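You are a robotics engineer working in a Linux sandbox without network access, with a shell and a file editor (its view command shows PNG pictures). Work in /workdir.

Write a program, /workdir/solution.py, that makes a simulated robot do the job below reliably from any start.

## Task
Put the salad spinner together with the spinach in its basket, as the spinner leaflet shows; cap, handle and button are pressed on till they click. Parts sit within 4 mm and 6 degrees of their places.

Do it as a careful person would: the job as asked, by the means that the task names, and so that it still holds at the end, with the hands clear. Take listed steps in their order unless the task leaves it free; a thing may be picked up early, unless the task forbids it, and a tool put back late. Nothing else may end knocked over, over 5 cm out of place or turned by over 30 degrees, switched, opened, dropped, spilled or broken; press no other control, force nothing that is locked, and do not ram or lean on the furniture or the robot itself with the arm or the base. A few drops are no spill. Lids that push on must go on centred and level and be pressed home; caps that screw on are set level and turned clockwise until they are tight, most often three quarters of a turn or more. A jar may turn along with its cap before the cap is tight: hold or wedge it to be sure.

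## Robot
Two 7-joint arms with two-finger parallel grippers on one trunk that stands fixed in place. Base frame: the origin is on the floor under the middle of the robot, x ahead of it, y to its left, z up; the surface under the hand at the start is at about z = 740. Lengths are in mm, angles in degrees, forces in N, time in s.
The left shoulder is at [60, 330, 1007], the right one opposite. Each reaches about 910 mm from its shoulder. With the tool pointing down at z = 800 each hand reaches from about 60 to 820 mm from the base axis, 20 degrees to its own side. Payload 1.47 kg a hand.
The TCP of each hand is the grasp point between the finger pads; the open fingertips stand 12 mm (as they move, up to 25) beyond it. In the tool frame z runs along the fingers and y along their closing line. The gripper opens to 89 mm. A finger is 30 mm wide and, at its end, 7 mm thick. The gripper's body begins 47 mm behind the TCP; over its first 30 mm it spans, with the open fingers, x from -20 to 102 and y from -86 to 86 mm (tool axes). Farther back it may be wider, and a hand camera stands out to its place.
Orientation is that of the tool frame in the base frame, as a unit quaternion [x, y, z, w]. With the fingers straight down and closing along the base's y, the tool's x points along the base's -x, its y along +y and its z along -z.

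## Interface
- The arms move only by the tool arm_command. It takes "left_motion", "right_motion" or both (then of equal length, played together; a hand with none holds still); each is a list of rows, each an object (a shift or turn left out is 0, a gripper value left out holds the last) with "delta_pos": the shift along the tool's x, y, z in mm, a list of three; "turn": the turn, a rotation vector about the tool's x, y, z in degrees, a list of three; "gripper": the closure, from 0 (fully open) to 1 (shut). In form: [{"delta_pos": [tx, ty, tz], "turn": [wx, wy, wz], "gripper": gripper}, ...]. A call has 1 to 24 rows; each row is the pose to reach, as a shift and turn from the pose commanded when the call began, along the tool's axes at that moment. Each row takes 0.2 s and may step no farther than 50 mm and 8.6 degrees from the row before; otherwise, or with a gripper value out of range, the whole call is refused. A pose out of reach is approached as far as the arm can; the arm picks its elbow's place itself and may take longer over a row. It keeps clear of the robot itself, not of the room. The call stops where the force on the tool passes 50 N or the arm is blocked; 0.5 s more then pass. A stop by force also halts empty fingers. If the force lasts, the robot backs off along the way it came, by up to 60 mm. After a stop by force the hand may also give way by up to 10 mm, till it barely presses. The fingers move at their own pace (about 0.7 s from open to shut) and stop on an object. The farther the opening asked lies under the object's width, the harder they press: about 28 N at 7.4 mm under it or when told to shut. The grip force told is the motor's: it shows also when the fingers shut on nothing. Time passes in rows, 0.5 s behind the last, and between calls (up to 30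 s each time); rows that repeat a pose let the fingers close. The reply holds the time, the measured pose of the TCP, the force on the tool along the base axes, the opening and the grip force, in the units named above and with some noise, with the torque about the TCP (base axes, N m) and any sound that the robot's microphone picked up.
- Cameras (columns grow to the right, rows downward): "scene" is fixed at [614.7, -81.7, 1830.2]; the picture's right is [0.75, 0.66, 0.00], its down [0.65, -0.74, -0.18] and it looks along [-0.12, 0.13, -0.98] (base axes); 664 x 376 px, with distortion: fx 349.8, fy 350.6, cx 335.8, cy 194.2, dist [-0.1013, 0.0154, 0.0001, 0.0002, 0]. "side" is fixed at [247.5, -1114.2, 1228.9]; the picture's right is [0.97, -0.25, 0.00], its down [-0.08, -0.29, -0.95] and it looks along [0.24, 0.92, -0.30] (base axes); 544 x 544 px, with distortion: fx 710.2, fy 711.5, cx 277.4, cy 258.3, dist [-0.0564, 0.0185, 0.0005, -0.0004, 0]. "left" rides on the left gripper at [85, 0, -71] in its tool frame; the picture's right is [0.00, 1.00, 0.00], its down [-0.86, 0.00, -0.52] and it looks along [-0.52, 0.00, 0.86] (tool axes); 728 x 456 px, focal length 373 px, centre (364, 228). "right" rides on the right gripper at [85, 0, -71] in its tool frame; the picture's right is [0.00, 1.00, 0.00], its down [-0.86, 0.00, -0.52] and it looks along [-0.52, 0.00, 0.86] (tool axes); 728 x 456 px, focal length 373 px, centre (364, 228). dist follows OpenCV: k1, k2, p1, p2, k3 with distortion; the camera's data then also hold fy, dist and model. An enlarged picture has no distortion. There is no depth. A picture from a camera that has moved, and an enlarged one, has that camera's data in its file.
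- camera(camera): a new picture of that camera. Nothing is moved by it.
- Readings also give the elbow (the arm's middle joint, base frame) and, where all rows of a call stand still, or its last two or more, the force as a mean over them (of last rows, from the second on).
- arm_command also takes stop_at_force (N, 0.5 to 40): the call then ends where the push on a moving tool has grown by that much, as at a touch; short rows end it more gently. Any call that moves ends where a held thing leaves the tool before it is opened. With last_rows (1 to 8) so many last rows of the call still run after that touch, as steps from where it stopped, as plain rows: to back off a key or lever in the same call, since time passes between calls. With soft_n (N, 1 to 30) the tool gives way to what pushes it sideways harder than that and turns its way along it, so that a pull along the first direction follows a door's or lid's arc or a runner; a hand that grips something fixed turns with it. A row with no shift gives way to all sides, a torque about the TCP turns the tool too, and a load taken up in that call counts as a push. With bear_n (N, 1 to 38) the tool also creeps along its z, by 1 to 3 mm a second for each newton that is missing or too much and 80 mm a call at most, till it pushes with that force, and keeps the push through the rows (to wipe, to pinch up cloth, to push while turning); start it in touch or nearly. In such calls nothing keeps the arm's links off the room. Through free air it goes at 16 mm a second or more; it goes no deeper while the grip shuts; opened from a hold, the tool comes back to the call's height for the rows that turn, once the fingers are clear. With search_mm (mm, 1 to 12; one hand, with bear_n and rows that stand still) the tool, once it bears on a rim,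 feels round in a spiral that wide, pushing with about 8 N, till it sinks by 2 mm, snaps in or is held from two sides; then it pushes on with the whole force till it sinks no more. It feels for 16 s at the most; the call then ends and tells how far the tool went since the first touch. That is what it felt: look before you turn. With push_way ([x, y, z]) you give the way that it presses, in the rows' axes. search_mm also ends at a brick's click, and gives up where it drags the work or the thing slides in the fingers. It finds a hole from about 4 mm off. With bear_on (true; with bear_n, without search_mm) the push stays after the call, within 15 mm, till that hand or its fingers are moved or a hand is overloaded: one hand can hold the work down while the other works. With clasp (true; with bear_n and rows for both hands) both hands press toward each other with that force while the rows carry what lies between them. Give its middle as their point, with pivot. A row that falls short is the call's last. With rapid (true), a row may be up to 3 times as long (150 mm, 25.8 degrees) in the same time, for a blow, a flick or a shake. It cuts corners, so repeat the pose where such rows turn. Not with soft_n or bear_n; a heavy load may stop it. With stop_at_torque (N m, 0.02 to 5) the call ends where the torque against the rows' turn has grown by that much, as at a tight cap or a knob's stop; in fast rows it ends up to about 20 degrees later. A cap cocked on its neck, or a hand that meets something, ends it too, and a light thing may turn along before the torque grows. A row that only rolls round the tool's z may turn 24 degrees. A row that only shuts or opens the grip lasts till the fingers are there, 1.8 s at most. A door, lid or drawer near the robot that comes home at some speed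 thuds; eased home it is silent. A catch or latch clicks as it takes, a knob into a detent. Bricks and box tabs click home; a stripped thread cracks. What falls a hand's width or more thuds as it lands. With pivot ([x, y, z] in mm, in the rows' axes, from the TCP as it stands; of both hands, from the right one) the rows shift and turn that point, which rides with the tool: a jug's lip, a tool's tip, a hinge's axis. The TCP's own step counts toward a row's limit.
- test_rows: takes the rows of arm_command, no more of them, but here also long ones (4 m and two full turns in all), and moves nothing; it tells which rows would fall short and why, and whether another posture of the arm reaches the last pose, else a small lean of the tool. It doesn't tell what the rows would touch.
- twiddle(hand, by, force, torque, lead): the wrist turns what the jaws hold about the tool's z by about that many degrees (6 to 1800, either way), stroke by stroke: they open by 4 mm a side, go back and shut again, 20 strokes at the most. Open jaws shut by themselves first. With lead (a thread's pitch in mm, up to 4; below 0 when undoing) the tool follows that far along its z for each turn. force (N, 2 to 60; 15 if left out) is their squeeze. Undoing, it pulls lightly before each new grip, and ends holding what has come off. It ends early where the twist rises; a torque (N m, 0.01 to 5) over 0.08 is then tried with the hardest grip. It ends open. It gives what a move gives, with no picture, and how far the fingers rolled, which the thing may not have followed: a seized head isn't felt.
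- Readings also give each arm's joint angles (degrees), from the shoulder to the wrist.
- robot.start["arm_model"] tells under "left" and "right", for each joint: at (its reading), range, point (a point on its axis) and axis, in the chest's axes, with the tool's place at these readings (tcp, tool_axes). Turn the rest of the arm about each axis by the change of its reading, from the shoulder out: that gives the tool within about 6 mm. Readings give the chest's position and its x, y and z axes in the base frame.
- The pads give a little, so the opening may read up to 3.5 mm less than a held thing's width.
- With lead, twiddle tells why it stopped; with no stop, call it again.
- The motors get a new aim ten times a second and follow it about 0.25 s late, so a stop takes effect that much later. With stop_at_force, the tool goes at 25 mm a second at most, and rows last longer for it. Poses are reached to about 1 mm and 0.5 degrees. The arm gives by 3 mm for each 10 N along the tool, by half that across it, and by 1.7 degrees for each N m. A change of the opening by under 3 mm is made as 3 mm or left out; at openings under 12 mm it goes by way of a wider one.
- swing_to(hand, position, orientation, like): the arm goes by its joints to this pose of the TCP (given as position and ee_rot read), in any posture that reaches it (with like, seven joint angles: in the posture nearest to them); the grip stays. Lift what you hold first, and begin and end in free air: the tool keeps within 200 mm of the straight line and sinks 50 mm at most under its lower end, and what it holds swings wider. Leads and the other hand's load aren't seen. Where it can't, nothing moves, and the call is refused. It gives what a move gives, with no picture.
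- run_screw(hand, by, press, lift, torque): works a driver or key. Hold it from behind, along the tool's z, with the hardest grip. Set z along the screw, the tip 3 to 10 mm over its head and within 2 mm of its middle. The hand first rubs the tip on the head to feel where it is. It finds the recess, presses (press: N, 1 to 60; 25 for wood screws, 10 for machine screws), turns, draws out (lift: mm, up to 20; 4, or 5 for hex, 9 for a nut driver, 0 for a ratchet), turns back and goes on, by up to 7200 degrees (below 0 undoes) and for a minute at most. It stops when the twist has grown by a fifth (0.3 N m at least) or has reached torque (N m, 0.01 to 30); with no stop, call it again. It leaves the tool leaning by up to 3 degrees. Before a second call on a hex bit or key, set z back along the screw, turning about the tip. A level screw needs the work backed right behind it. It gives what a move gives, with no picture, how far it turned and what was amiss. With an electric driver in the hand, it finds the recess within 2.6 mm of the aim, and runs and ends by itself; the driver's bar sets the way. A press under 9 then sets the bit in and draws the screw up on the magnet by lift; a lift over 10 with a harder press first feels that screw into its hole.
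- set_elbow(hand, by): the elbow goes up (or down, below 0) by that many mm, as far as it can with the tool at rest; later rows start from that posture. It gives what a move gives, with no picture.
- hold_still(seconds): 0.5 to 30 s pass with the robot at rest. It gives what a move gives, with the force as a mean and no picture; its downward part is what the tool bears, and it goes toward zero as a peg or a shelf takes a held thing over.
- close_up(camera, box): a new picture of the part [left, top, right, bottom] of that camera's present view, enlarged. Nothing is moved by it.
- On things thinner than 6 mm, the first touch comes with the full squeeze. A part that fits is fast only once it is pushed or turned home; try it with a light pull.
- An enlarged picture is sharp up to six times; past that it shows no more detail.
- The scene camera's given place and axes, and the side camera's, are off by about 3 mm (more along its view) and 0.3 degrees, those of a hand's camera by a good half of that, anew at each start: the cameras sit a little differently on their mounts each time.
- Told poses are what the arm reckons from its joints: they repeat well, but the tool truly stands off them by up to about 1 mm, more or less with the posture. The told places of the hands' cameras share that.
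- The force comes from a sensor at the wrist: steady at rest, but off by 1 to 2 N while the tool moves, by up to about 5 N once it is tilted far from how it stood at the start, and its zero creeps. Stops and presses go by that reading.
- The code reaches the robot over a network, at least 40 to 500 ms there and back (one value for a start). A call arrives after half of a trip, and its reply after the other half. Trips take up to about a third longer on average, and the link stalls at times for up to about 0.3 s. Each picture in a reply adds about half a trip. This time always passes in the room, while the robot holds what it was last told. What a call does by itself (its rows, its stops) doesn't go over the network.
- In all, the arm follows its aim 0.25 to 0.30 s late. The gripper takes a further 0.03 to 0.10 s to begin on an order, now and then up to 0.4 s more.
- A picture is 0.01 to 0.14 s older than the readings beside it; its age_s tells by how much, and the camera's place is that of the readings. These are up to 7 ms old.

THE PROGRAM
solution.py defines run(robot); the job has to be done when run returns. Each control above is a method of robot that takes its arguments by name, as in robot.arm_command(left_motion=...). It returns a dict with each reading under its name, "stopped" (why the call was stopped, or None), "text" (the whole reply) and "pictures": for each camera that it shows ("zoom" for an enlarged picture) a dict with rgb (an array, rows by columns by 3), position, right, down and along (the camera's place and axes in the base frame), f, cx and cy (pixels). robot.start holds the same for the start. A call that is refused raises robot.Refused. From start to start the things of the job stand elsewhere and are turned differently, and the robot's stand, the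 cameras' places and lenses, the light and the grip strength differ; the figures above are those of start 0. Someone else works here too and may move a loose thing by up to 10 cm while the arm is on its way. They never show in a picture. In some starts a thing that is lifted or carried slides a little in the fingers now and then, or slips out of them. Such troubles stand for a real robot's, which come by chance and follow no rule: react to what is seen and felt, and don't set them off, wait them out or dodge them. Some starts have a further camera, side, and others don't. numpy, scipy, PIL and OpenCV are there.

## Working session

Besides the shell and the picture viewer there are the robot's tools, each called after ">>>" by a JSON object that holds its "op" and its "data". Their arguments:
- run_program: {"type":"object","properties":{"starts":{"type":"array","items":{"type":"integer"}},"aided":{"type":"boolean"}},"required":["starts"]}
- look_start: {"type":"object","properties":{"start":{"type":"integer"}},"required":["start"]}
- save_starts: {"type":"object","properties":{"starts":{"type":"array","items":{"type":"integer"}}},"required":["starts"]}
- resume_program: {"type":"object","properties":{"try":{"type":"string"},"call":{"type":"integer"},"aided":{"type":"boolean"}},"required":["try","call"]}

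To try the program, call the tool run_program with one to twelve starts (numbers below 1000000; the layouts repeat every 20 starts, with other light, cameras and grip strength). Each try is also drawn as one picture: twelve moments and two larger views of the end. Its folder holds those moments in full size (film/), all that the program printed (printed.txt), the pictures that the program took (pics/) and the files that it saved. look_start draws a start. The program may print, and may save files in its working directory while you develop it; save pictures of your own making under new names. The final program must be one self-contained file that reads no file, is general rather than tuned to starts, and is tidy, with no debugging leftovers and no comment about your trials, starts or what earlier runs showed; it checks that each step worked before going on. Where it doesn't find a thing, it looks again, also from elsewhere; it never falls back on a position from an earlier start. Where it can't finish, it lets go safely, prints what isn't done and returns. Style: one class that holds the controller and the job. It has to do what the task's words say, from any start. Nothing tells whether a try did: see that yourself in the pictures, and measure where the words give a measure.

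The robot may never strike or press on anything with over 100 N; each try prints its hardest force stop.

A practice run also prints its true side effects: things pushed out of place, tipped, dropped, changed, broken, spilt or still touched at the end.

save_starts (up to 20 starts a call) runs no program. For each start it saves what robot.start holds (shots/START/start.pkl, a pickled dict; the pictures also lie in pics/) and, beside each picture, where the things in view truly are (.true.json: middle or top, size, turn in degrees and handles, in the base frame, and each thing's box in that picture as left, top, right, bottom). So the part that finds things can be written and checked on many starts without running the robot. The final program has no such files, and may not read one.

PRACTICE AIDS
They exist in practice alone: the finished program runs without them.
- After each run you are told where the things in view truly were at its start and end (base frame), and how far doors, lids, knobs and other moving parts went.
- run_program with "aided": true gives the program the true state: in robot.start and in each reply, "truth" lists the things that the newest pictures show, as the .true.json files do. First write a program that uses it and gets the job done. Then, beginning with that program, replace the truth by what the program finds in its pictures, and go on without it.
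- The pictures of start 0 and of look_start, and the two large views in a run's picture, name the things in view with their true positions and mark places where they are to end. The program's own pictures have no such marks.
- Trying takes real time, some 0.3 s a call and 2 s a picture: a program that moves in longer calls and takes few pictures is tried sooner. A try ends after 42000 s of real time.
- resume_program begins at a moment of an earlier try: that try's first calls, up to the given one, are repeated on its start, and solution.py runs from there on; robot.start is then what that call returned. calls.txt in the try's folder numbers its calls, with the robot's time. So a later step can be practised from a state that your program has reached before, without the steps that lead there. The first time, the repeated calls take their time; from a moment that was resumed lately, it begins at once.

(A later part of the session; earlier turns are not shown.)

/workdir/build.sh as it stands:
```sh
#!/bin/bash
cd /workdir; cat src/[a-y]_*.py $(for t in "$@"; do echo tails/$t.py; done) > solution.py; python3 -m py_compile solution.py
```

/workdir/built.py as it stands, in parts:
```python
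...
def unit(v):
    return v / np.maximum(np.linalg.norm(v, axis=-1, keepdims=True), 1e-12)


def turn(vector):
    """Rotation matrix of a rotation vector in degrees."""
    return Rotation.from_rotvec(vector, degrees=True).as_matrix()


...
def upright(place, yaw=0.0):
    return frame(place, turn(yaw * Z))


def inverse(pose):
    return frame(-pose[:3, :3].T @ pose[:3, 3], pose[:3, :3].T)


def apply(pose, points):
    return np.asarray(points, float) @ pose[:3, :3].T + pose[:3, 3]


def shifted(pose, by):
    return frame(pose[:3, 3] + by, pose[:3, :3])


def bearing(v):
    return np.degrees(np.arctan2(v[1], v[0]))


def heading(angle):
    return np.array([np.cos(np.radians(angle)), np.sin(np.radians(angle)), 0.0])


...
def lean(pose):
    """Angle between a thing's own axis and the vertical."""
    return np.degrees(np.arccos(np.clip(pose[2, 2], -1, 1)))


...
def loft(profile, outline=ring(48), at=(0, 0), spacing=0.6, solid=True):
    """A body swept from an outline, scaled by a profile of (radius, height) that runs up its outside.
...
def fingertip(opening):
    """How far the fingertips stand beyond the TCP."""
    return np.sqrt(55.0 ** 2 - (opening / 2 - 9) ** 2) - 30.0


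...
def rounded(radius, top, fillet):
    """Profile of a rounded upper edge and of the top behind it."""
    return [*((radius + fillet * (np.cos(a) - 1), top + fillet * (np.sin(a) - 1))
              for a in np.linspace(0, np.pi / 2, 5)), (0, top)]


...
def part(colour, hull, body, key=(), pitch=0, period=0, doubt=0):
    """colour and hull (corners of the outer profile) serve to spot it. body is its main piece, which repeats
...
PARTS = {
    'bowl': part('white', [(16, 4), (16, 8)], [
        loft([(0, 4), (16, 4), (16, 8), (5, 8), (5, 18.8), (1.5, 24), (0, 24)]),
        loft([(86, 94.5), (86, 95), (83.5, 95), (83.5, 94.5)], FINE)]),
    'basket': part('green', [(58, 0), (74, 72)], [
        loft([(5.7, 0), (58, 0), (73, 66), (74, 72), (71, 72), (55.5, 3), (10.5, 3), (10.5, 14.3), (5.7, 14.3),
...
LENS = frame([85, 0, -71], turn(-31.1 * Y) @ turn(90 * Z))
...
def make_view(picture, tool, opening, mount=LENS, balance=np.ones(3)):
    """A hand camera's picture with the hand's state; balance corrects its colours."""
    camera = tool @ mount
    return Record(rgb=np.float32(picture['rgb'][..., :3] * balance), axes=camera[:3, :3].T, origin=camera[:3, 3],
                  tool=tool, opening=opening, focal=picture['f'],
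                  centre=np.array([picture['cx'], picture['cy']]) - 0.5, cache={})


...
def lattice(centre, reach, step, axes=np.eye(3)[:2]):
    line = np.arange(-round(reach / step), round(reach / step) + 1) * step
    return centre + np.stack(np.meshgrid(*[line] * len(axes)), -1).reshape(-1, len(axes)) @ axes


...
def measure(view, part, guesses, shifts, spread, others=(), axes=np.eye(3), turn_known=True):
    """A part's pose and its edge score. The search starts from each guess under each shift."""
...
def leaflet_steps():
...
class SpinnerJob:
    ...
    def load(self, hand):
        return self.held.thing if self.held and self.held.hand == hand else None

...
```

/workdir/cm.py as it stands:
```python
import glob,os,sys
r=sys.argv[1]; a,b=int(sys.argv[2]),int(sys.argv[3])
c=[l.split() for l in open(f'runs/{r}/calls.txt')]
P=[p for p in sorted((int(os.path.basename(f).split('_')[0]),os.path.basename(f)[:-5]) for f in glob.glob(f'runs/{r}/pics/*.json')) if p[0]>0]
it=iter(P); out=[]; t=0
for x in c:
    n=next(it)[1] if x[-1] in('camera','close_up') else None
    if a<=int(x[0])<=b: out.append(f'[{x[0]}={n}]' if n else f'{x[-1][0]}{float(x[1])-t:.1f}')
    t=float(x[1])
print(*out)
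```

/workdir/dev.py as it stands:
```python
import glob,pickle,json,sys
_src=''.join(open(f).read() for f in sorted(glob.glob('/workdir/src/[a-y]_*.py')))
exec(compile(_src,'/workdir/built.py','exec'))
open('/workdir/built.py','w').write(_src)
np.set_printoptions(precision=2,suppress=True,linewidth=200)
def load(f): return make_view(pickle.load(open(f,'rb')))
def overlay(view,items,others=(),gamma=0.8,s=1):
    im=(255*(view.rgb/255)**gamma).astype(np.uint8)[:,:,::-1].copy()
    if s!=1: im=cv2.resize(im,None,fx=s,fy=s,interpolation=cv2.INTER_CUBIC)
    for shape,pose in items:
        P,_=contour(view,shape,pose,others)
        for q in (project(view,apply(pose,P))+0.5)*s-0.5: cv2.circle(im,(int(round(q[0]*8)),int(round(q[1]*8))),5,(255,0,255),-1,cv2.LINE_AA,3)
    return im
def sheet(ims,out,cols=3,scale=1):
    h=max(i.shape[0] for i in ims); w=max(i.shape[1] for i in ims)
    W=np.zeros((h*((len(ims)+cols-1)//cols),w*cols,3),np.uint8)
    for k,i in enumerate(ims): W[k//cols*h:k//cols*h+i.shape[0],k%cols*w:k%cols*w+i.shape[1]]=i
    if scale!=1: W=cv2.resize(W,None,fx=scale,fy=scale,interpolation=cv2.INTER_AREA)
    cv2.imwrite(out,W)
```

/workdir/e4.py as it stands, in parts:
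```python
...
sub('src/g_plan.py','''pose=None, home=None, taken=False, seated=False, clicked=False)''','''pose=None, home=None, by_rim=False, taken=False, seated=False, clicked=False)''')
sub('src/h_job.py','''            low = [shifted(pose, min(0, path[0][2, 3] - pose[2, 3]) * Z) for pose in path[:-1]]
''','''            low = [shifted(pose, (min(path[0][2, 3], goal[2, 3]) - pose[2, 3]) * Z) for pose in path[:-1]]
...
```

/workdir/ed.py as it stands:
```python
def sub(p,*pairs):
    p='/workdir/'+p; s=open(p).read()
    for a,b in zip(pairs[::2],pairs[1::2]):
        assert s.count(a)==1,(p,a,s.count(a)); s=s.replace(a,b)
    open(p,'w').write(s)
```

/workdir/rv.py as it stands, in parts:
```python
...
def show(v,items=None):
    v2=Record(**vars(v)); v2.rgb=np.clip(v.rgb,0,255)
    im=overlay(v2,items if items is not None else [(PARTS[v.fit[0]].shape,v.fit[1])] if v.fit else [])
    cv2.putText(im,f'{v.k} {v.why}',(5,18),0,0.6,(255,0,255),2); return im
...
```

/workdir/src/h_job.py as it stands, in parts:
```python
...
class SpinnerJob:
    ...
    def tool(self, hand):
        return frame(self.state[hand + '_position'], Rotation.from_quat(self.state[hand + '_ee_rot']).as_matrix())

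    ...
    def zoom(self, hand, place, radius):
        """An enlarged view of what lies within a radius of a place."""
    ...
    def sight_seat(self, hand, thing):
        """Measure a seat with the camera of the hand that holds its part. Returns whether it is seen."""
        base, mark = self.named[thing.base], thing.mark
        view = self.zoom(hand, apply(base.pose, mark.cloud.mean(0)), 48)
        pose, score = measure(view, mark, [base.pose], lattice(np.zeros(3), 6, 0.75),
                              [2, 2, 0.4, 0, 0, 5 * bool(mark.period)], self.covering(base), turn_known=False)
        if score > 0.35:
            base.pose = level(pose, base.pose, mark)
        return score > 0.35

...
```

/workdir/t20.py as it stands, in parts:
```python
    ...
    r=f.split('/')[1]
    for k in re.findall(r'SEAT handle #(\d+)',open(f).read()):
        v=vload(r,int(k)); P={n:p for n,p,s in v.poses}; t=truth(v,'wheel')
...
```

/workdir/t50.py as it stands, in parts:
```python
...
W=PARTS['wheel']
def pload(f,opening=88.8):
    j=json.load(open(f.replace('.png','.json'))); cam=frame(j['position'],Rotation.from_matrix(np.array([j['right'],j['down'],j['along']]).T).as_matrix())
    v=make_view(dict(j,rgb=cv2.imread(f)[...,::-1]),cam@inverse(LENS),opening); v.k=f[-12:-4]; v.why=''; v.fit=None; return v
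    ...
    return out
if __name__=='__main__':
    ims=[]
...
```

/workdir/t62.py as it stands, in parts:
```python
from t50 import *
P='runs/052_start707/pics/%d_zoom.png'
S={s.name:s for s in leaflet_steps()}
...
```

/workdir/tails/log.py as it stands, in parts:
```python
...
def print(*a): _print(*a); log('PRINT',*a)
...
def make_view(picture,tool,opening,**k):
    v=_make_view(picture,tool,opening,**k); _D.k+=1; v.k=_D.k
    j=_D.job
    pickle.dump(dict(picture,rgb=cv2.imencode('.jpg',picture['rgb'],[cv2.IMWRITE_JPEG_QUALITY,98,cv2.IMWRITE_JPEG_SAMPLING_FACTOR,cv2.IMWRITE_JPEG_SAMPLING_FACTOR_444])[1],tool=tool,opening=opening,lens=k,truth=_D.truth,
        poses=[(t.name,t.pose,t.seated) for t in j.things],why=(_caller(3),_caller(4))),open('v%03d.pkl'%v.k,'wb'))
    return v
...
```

View /workdir/v.png

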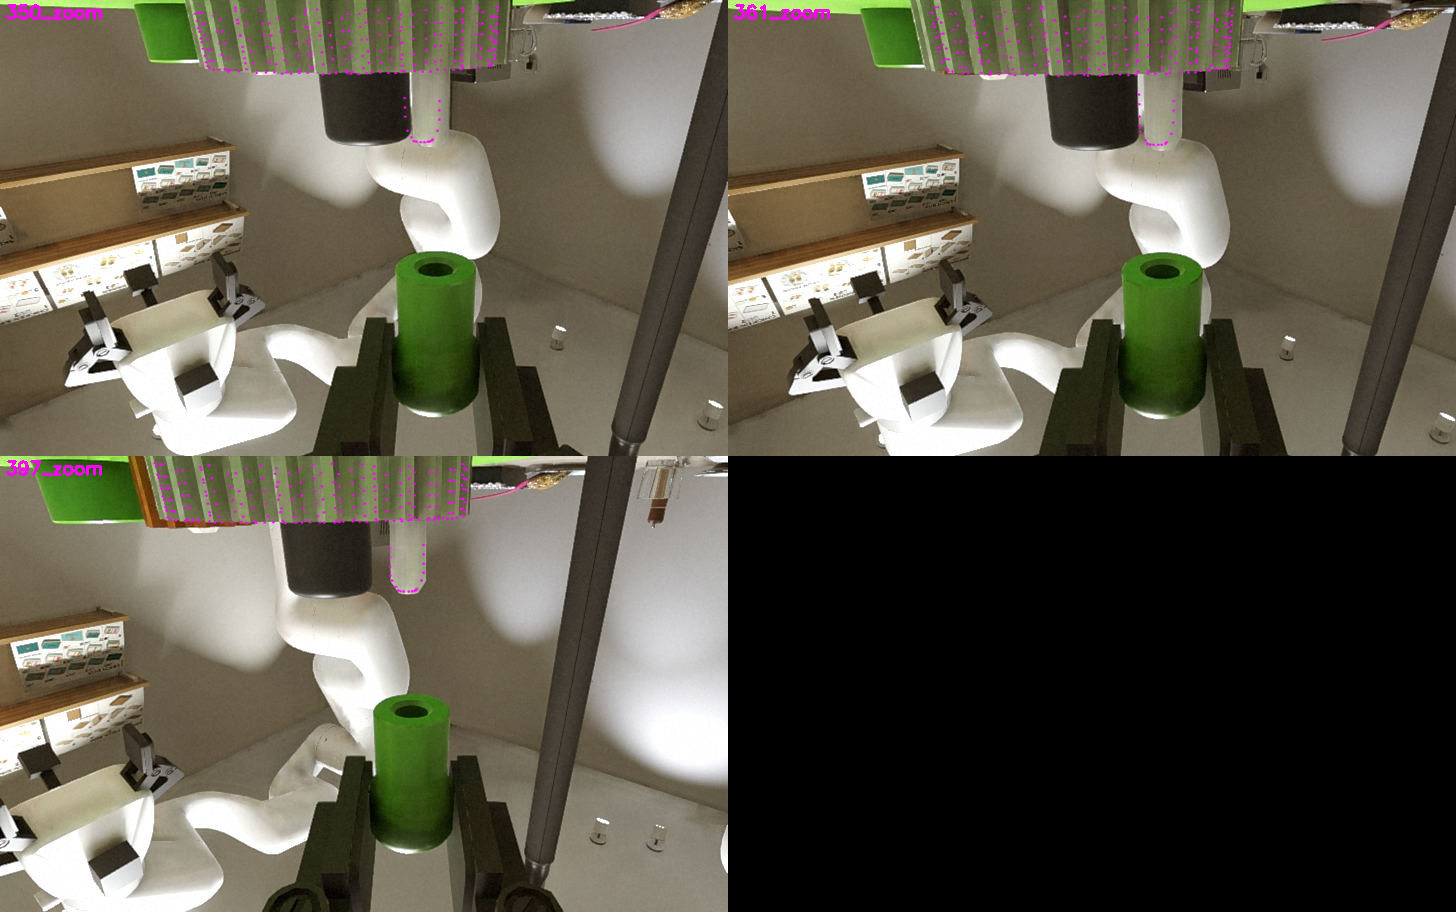

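```bash
cd /workdir && cat rv.py | head -30; grep -n -A8 "^def lattice" src/*.py | cut -c1-140; cat > t63.py <<'EOF'
from t50 import *
import re
S={s.name:s for s in leaflet_steps()}; crank=S['handle'].mark
cap=loft([(9.5,15),*rounded(9.5,29,2)])
pc=part('white',[],[*W.key,cap])
cases=[]
for f in sorted(glob.glob('runs/0[2-5]*/log.txt')):
    for m in re.finditer(r'SEAT handle #(\d+)',open(f).read()):
        p=f[:-7]+'v%03d.pkl'%int(m.group(1))
        try: d=pickle.load(open(p,'rb'))
        except Exception: continue
        cases.append((p,d))
def view_of(d):
    return make_view(dict(d,rgb=cv2.imdecode(d['rgb'],1)),d['tool'],d['opening'],**d['lens'])
def trial(v,w,mark,others,hold):
    way=apply(w,[21,0,14])-v.origin; axes=turn(bearing(way)*Z)
    sh=lattice(np.zeros(3),6,.75,axes.T[hold:2])
    p,s=measure(v,mark,[w],sh,[.3 if hold else 2,2,.4,0,0,0],others,axes=axes,turn_known=False)
    return axes.T@(p-w)[:3,3],s
def report(tag,v,w,true=None):
    way=apply(w,[21,0,14])-v.origin; el=np.degrees(np.arcsin(-unit(way)[2])); axes=turn(bearing(way)*Z)
    c=[(PARTS['cap'].shape,upright(w[:3,3]+14*Z))]; b=[(W.body,w)]
    out=[trial(v,w,crank,c,0),trial(v,w,crank,c,1),trial(v,w,pc,b,0),trial(v,w,pc,b,1)]
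    neg=[max(trial(v,shifted(w,axes@d),m,[(s,shifted(q,axes@d)) for s,q in o],h)[1] for d in ([15,0,0],[-15,0,0],[0,15,0],[0,-15,0],[30,5,0])) for m,o,h in ((crank,c,0),(pc,b,1))]
    print(tag,'el %3.0f'%el,' | '.join('%4.1f %4.1f s%.2f'%(*d[:2],s) for d,s in out),'neg %.2f %.2f'%tuple(neg),'true',None if true is None else (axes.T@(true-w[:3,3]))[:2].round(1),flush=True)
if __name__=='__main__':
    w0=upright([404.85,-67.02,839],-91.7); w1=upright([404.17,-68.12,839],-96.4)
    for n,w in ((350,w0),(361,w0),(397,w1)): report('707 %d     '%n,pload('runs/052_start707/pics/%d_zoom.png'%n,23),w)
    for p,d in cases:
        w=[q for n,q,s in d['poses'] if n=='wheel'][0]; T=[t['centre'] for t in d['truth'] if 'wheel' in t['name']]
        report('%-12s'%p[5:17],view_of(d),w,np.array(T[0]) if T else None)
EOF
timeout 550 python3 t63.py
```

```text
from dev import *
def run_dir(r): return sorted(glob.glob(f'/workdir/runs/{r}*'))[0]
_M={}
def vload(r,k):
    d=pickle.load(open(f'{run_dir(r)}/v{k:03d}.pkl','rb')); d['rgb']=cv2.imdecode(d['rgb'],1)
    if 'shift' in d['lens']:
        for q in (2,4):
            e=pickle.load(open(f'{run_dir(r)}/v{q:03d}.pkl','rb'))
            if (e['lens']['shift']==d['lens']['shift']).all():
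                if (r,q) not in _M: e['rgb']=cv2.imdecode(e['rgb'],1); _M[r,q]=camera_mount(make_view(e,e['tool'],e['opening']))
                d['lens']=dict(mount=_M[r,q],balance=d['lens']['balance']); break
    v=make_view(d,d['tool'],d['opening'],**d['lens']); v.truth=d['truth']; v.poses=d['poses']; v.why=d['why']; v.k=k
    try: v.fit=pickle.load(open(f'{run_dir(r)}/v{k:03d}.fit','rb'))
    except FileNotFoundError: v.fit=None
    return v
def show(v,items=None):
    v2=Record(**vars(v)); v2.rgb=np.clip(v.rgb,0,255)
    im=overlay(v2,items if items is not None else [(PARTS[v.fit[0]].shape,v.fit[1])] if v.fit else [])
    cv2.putText(im,f'{v.k} {v.why}',(5,18),0,0.6,(255,0,255),2); return im
if __name__=='__main__':
    ims=[]; r=None
    for a in sys.argv[3:]:
        if ':' in a: r,a=a.split(':')
        ims.append(show(vload(r,int(a))))
    sheet(ims,'/workdir/v.png',int(sys.argv[1]),float(sys.argv[2]))
src/e_search.py:85:def lattice(centre, reach, step, axes=np.eye(3)[:2]):
src/e_search.py-86-    line = np.arange(-round(reach / step), round(reach / step) + 1) * step
src/e_search.py-87-    return centre + np.stack(np.meshgrid(*[line] * len(axes)), -1).reshape(-1, len(axes)) @ axes
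src/e_search.py-88-
src/e_search.py-89-
src/e_search.py-90-def colour_balance(view):
src/e_search.py-91-    """Gains that make the palest things in a view, short of glare, neutral."""
src/e_search.py-92-    pixels = view.rgb[(view.rgb.max(2) < 250) & (clear_of_fingers(view) > 0)]
src/e_search.py-93-    paleness = pixels.min(1)
707 350      el  -5 -2.1  0.3 s0.64 | -0.1  0.0 s0.53 |  1.0  0.1 s0.74 |  0.1  0.2 s0.74 neg 0.41 0.20 true None
707 361      el  -4  3.8 -1.6 s0.48 | -0.0  1.0 s0.46 | -0.8  0.2 s0.80 | -0.0  0.1 s0.77 neg 0.43 0.20 true None
707 397      el  -3  6.8 -0.4 s0.50 |  0.0 -0.6 s0.63 | -0.0 -0.1 s0.89 | -0.1 -0.1 s0.89 neg 0.44 0.24 true None
020_start0/v el  62 -0.6 -0.2 s0.47 | -0.4 -0.2 s0.45 | -0.6  6.6 s0.14 |  0.1  6.5 s0.11 neg 0.10 0.19 true [-0.1 -0.2]
020_start0/v el  61  4.1 -2.3 s0.41 |  0.0  0.5 s-0.00 |  4.4 -2.4 s0.40 |  0.2 -2.0 s0.08 neg 0.18 0.07 true [ 4.6 -1.9]
023_start0/v el  61 -0.1 -0.6 s0.45 | -0.1 -0.6 s0.44 |  0.2 -0.7 s0.45 |  0.1 -0.7 s0.44 neg 0.17 0.10 true [-0.4 -0. ]
023_start4/v el  63 -1.6 -6.0 s0.17 | -0.1  0.8 s0.34 | -4.4  0.9 s0.34 |  0.1  0.8 s0.48 neg 0.16 0.20 true [0.6 1.1]
025_start5/v el  65 -0.0  0.8 s0.30 | -0.0  0.8 s0.31 |  0.1  0.4 s0.33 |  0.1  0.4 s0.33 neg 0.12 0.08 true [-0.8  0.7]
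026_start0/v el  63  1.2  1.0 s0.45 | -0.2 -3.5 s-0.00 |  1.1  1.1 s0.55 |  0.6  1.1 s0.52 neg 0.19 0.17 true [0.9 0.3]
026_start1/v el  62 -0.1  5.5 s0.23 | -0.1  5.5 s0.22 | -4.4  0.2 s0.20 |  0.0 -0.2 s0.11 neg 0.13 0.24 true [-0.5  0.6]
026_start3/v el  64  0.5 -0.2 s0.43 | -0.0  5.6 s0.12 | -5.3  0.2 s0.30 |  0.2 -0.3 s0.16 neg 0.15 0.17 true [0.2 0. ]
026_start7/v el  68 -5.6 -3.7 s0.03 | -0.1  6.3 s-0.06 | -1.6  1.4 s0.21 |  0.1  0.5 s0.23 neg 0.16 0.43 true [-0.4  0. ]
026_start8/v el  63  1.6  0.7 s0.56 |  0.6  0.8 s0.27 |  1.3  0.7 s0.67 |  0.8  0.7 s0.66 neg 0.22 0.19 true [-0.  -0.3]
026_start8/v el  63  3.0 -2.4 s0.43 | -0.0  4.1 s0.10 | -2.1 -1.5 s0.30 |  0.2 -2.2 s0.32 neg 0.14 0.19 true [ 2.5 -2.2]
026_start9/v el  63  0.4 -0.8 s0.56 |  0.2 -0.8 s0.52 | -3.3 -0.0 s0.22 |  0.3 -0.8 s0.31 neg 0.12 0.12 true [ 0.4 -0.8]
026_start9/v el  64  3.4  0.3 s0.49 |  0.0  6.3 s0.06 | -3.0  6.9 s0.15 |  0.2  7.0 s0.14 neg 0.09 0.10 true [3.8 0.2]
027_start12/ el  64 -1.6  4.9 s0.04 | -0.0  4.0 s0.08 | -5.4 -6.2 s0.27 |  0.0  6.0 s0.01 neg 0.08 0.14 true [-1.3 -0.4]
027_start6/v el   1 -0.0 -0.1 s0.77 | -0.0 -0.1 s0.77 | -0.5  0.1 s0.42 | -0.0  0.1 s0.42 neg 0.55 0.51 true [-0.9 -0.5]
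028_start6/v el  65  0.8 -0.7 s0.36 |  0.5 -0.7 s0.38 | -5.7 -6.7 s0.23 | -0.2 -6.5 s0.06 neg 0.16 0.23 true [-0.1 -0.6]
029_start12/ el  66 -4.3 -4.8 s0.21 | -0.1  0.2 s0.32 | -0.3 -0.3 s0.41 | -0.2 -0.3 s0.42 neg 0.09 0.24 true [ 0.6 -0.4]
029_start13/ el  64  0.4  0.9 s0.59 |  0.2  0.9 s0.61 | -3.8  1.3 s0.34 |  0.1  1.0 s0.43 neg 0.16 0.13 true [-1.7  0.6]
036_start200 el  61  1.0  0.0 s0.56 |  0.2  0.0 s0.36 | -0.3  0.2 s0.32 | -0.1  0.2 s0.31 neg 0.10 0.12 true [ 0.  -0.7]
036_start202 el  65  2.3 -6.0 s0.02 | -0.0 -0.3 s-0.01 |  0.9  0.3 s0.06 |  0.0  0.5 s0.01 neg 0.09 0.16 true [-138.2  -16. ]
036_start202 el  64 -2.3  1.0 s0.56 | -0.1  6.1 s0.20 | -2.3  1.1 s0.76 | -0.1  1.4 s0.18 neg 0.12 0.07 true [-1.9  0.4]
036_start202 el  61 -0.3  0.2 s0.46 | -0.2  0.2 s0.40 | -0.1  0.2 s0.78 | -0.1  0.2 s0.78 neg 0.24 0.36 true [ 0.1 -0.8]
036_start204 el  66  0.0  0.5 s0.67 |  0.0  0.5 s0.67 | -0.3  0.5 s0.70 | -0.2  0.5 s0.70 neg 0.16 0.26 true [1.2 0.7]
036_start206 el  65  0.9 -0.1 s0.25 |  0.1 -0.1 s0.10 |  1.2 -0.1 s0.34 |  0.3 -0.1 s0.26 neg 0.16 0.42 true [-0.  -0.3]
036_start214 el  67  0.9  1.0 s0.60 |  0.6  1.0 s0.58 |  0.6  1.2 s0.71 |  0.3  1.3 s0.68 neg 0.14 0.26 true [-0.6  0.6]
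036_start216 el  67 -0.5  2.5 s0.65 | -0.3  2.5 s0.63 | -0.7  2.5 s0.54 | -0.3  2.6 s0.59 neg 0.16 0.23 true [0.6 1.2]
037_start202 el  63 -0.3  0.7 s0.67 | -0.2  0.7 s0.62 | -0.7  0.8 s0.64 | -0.4  0.8 s0.56 neg 0.22 0.21 true [-0.7 -0.6]
037_start206 el  67  0.0  0.7 s0.69 |  0.0  0.7 s0.69 | -0.2  0.7 s0.69 | -0.1  0.7 s0.69 neg 0.14 0.18 true [-0.1  0.2]
037_start214 el  68 -0.2 -0.2 s0.65 | -0.1 -0.2 s0.65 | -0.5 -0.1 s0.72 | -0.4 -0.1 s0.72 neg 0.22 0.22 true [-0.9  0.1]
038_start225 el  67 -0.2  0.9 s0.56 | -0.2  0.9 s0.57 | -0.4  1.0 s0.69 | -0.2  1.0 s0.71 neg 0.14 0.24 true [0.8 0.1]
038_start228 el  64 -0.7 -1.3 s0.29 | -0.1  5.7 s-0.01 | -0.4 -1.3 s0.50 | -0.3 -1.3 s0.50 neg 0.10 0.19 true [-0.7 -0.6]
038_start229 el  65  1.3 -0.2 s0.46 |  0.1 -0.3 s0.15 |  1.6 -0.3 s0.42 |  0.0 -0.3 s0.24 neg 0.11 0.09 true [0.3 0.2]
038_start230 el   0  0.7  0.1 s0.73 |  0.3  0.2 s0.73 |  3.9  0.1 s0.54 |  0.0 -0.2 s0.36 neg 0.61 0.22 true [0.2 0.2]
038_start232 el  65  0.2  0.7 s0.68 |  0.1  0.7 s0.68 | -0.2  0.8 s0.63 | -0.1  0.7 s0.63 neg 0.05 0.25 true [-0.7  0.3]
039_start233 el  66  0.8 -0.1 s0.28 |  0.5 -0.1 s0.27 |  1.2 -0.2 s0.29 |  0.4 -0.2 s0.20 neg 0.08 0.29 true [0.1 0.2]
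039_start235 el   1  2.1 -0.6 s0.73 |  0.0  1.3 s0.55 |  3.4  0.1 s0.58 |  0.0  0.3 s0.56 neg 0.63 0.44 true [ 0.9 -0.7]
039_start237 el  63 -0.5  0.9 s0.70 | -0.3  0.9 s0.70 | -0.2  0.9 s0.63 | -0.1  0.9 s0.63 neg 0.14 0.27 true [-0.9  0.7]
039_start239 el  65 -0.2  0.8 s0.69 | -0.1  0.8 s0.68 | -0.5  0.8 s0.74 | -0.3  0.8 s0.73 neg 0.15 0.22 true [-1.   0.5]
039_start241 el  62  0.4 -1.5 s0.52 |  0.2 -1.5 s0.50 |  0.7 -1.6 s0.52 |  0.4 -1.6 s0.50 neg 0.18 0.17 true [ 0.3 -0.9]
039_start243 el  66  1.6 -1.0 s0.44 |  0.3 -1.1 s0.29 |  1.7 -1.0 s0.44 | -0.0 -1.0 s0.22 neg 0.11 0.11 true [ 0.6 -0.6]
042_start403 el  66  0.7 -0.3 s0.42 |  0.4 -0.3 s0.44 |  1.0 -0.3 s0.38 |  0.2 -0.3 s0.36 neg 0.15 0.36 true [-0.5  0. ]
042_start410 el  -3  0.5  0.3 s0.54 |  0.3  0.3 s0.53 | -2.6  0.1 s0.47 | -0.0  0.1 s0.35 neg 0.37 0.31 true [0.3 0.4]
042_start417 el  64 -0.1  0.2 s0.66 | -0.0  0.2 s0.66 | -0.4  0.3 s0.63 | -0.2  0.3 s0.63 neg 0.16 0.36 true [-0.1 -0. ]
```

```bash
cd /workdir && python3 - <<'EOF'
from ed import sub
sub('src/h_job.py',
'''        """Measure a seat with the camera of the hand that holds its part. Returns whether it is seen."""
        base, mark = self.named[thing.base], thing.mark
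        view = self.zoom(hand, apply(base.pose, mark.cloud.mean(0)), 48)
''',
'''        """Measure a seat with the camera of the hand that holds its part. Returns whether it is seen, which takes
        a view from above: a level one does not tell how far off the seat is."""
        base, mark = self.named[thing.base], thing.mark
        place = apply(base.pose, mark.cloud.mean(0))
        if unit((self.tool(hand) @ LENS)[:3, 3] - place)[2] < 0.35:
            return False
        view = self.zoom(hand, place, 48)
''')
EOF
./build.sh; python3 cm.py 052_start705 190 275
```

```text
[190=224_right] [191=225_zoom] a3.1 a1.2 a4.5 [195=229_zoom] a1.3 a2.7 a1.1 a0.8 a1.1 a0.9 a4.1 [203=238_zoom] [204=239_zoom] a1.9 a1.1 a4.3 a1.1 a1.5 a0.8 a1.7 a1.2 [213=249_zoom] a2.0 [215=251_zoom] a3.1 [217=253_right] [218=254_zoom] a4.6 a1.5 a4.0 [222=258_zoom] a1.4 a2.6 a1.1 a0.9 a1.0 a0.9 a5.3 [230=267_zoom] [231=268_zoom] a1.4 a1.1 a3.1 a2.3 a2.3 a1.2 a1.3 [239=277_zoom] [240=278_zoom] a1.5 a1.1 a4.8 a1.1 a1.5 a0.9 a1.6 a1.5 [249=287_zoom] a1.6 [251=289_zoom] a3.4 [253=292_right] [254=293_zoom] a2.7 a1.3 a4.7 [258=297_zoom] a1.3 a2.8 a1.1 a0.9 a1.0 a1.0 a3.4 [266=305_zoom] [267=306_zoom] a2.0 a1.1 a4.7 a1.1 a1.4 a1.4 a1.6 [275=315_zoom]
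```

```bash
cd /workdir && cat > t64.py <<'EOF'
from t50 import *
P='runs/052_start705/pics/%d_zoom.png'
S={s.name:s for s in leaflet_steps()}; axle=S['wheel'].mark; L=PARTS['lid']
ims=[]
v=pload(P%251); c=v.origin+v.axes[2]*(845-v.origin[2])/v.axes[2][2]
lid,s=measure(v,L,[upright([*c[:2],829],-90)],lattice(np.zeros(3),12,1),[2,2,1.5,.5,.5,5],turn_known=False); print('lid',lid[:3,3],bearing(lid[:3,0]),s,'axle',apply(lid,[42,0,10])); ims.append(show(v,[(L.shape,lid)]))
lid=upright([*lid[:2,3],829],bearing(lid[:3,0]))
for a,b in ((267,268),(277,278)):
    v=pload(P%a,7); pin=apply(v.tool,[0,0,fingertip(7)-6])
    G=[upright(pin-20*Z-21*heading(y),y) for y in range(-102,-77,3)]
    w,s=measure(v,W,G,lattice(np.zeros(3),8,1),[2,2,2,2,2,4]); print(a,'wheel',w[:3,3],bearing(w[:3,0]),lean(w),round(s,2),'in tool',(inverse(v.tool)@w)[:3,3]); ims.append(show(v,[(W.shape,w)]))
    v=pload(P%b,7); p,s=measure(v,axle,[lid],lattice(np.zeros(3),6,.75),[2,2,.4,0,0,0],turn_known=False); print(b,'axle',apply(p,[42,0,10]),round(s,2)); ims.append(show(v,[(axle.shape,p)]))
sheet(ims,'v.png',3,0.66)
EOF
python3 t64.py
```

```text
lid [642.22  36.46 831.51] -90.18311443734375 0.8206294926664123 axle [642.13  -5.55 841.47]
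267 wheel [643.15 -33.93 882.47] -102.41818743372679 0.17568864644207557 0.6 in tool [21.81 -0.46 36.07]
268 axle [641.81  -6.33 839.03] 0.72
277 wheel [642.27 -35.1  883.02] -90.02845664903312 0.9550367103006272 0.65 in tool [22.18 -0.51 35.61]
278 axle [642.27  -5.93 839.05] 0.77
```

View /workdir/v.png

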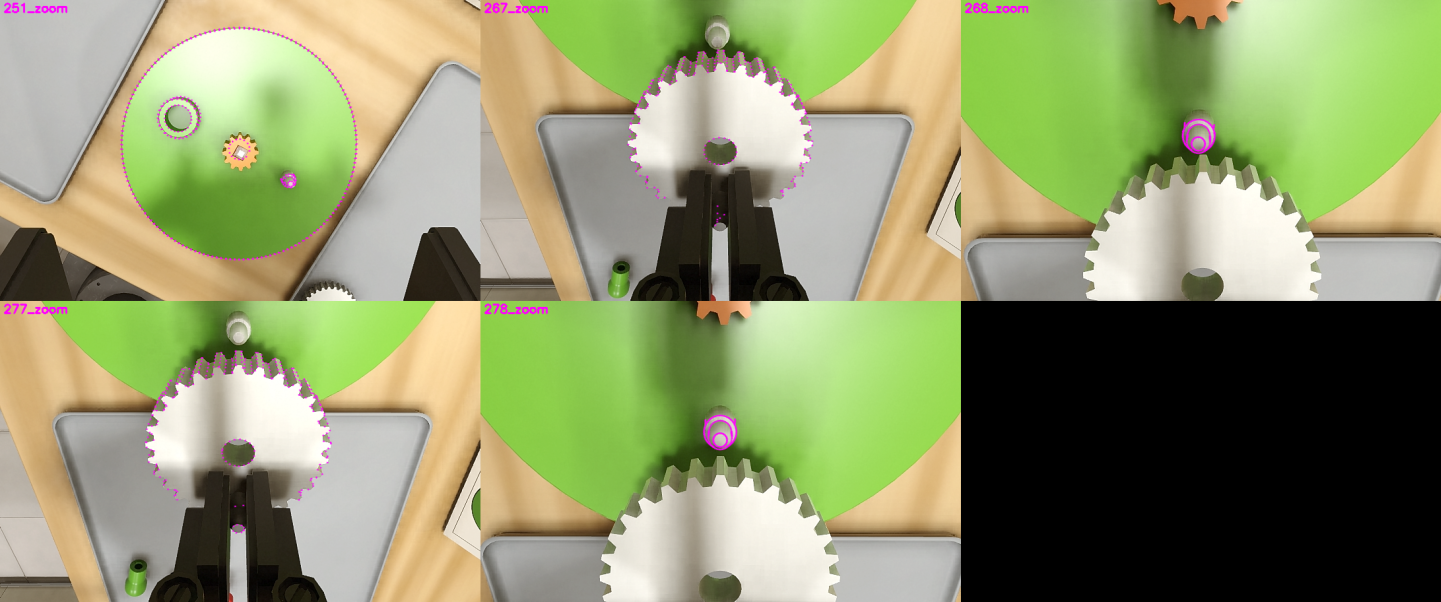

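```bash
cd /workdir && ./build.sh && md5sum solution.py && python3 -m py_compile solution.py && awk 'length>120' solution.py | wc -l && rm -rf src_058 && cp -r src src_058
```

```text
64f1ceeb19729fc3fedbe0c73c68e2e9  solution.py
0
```

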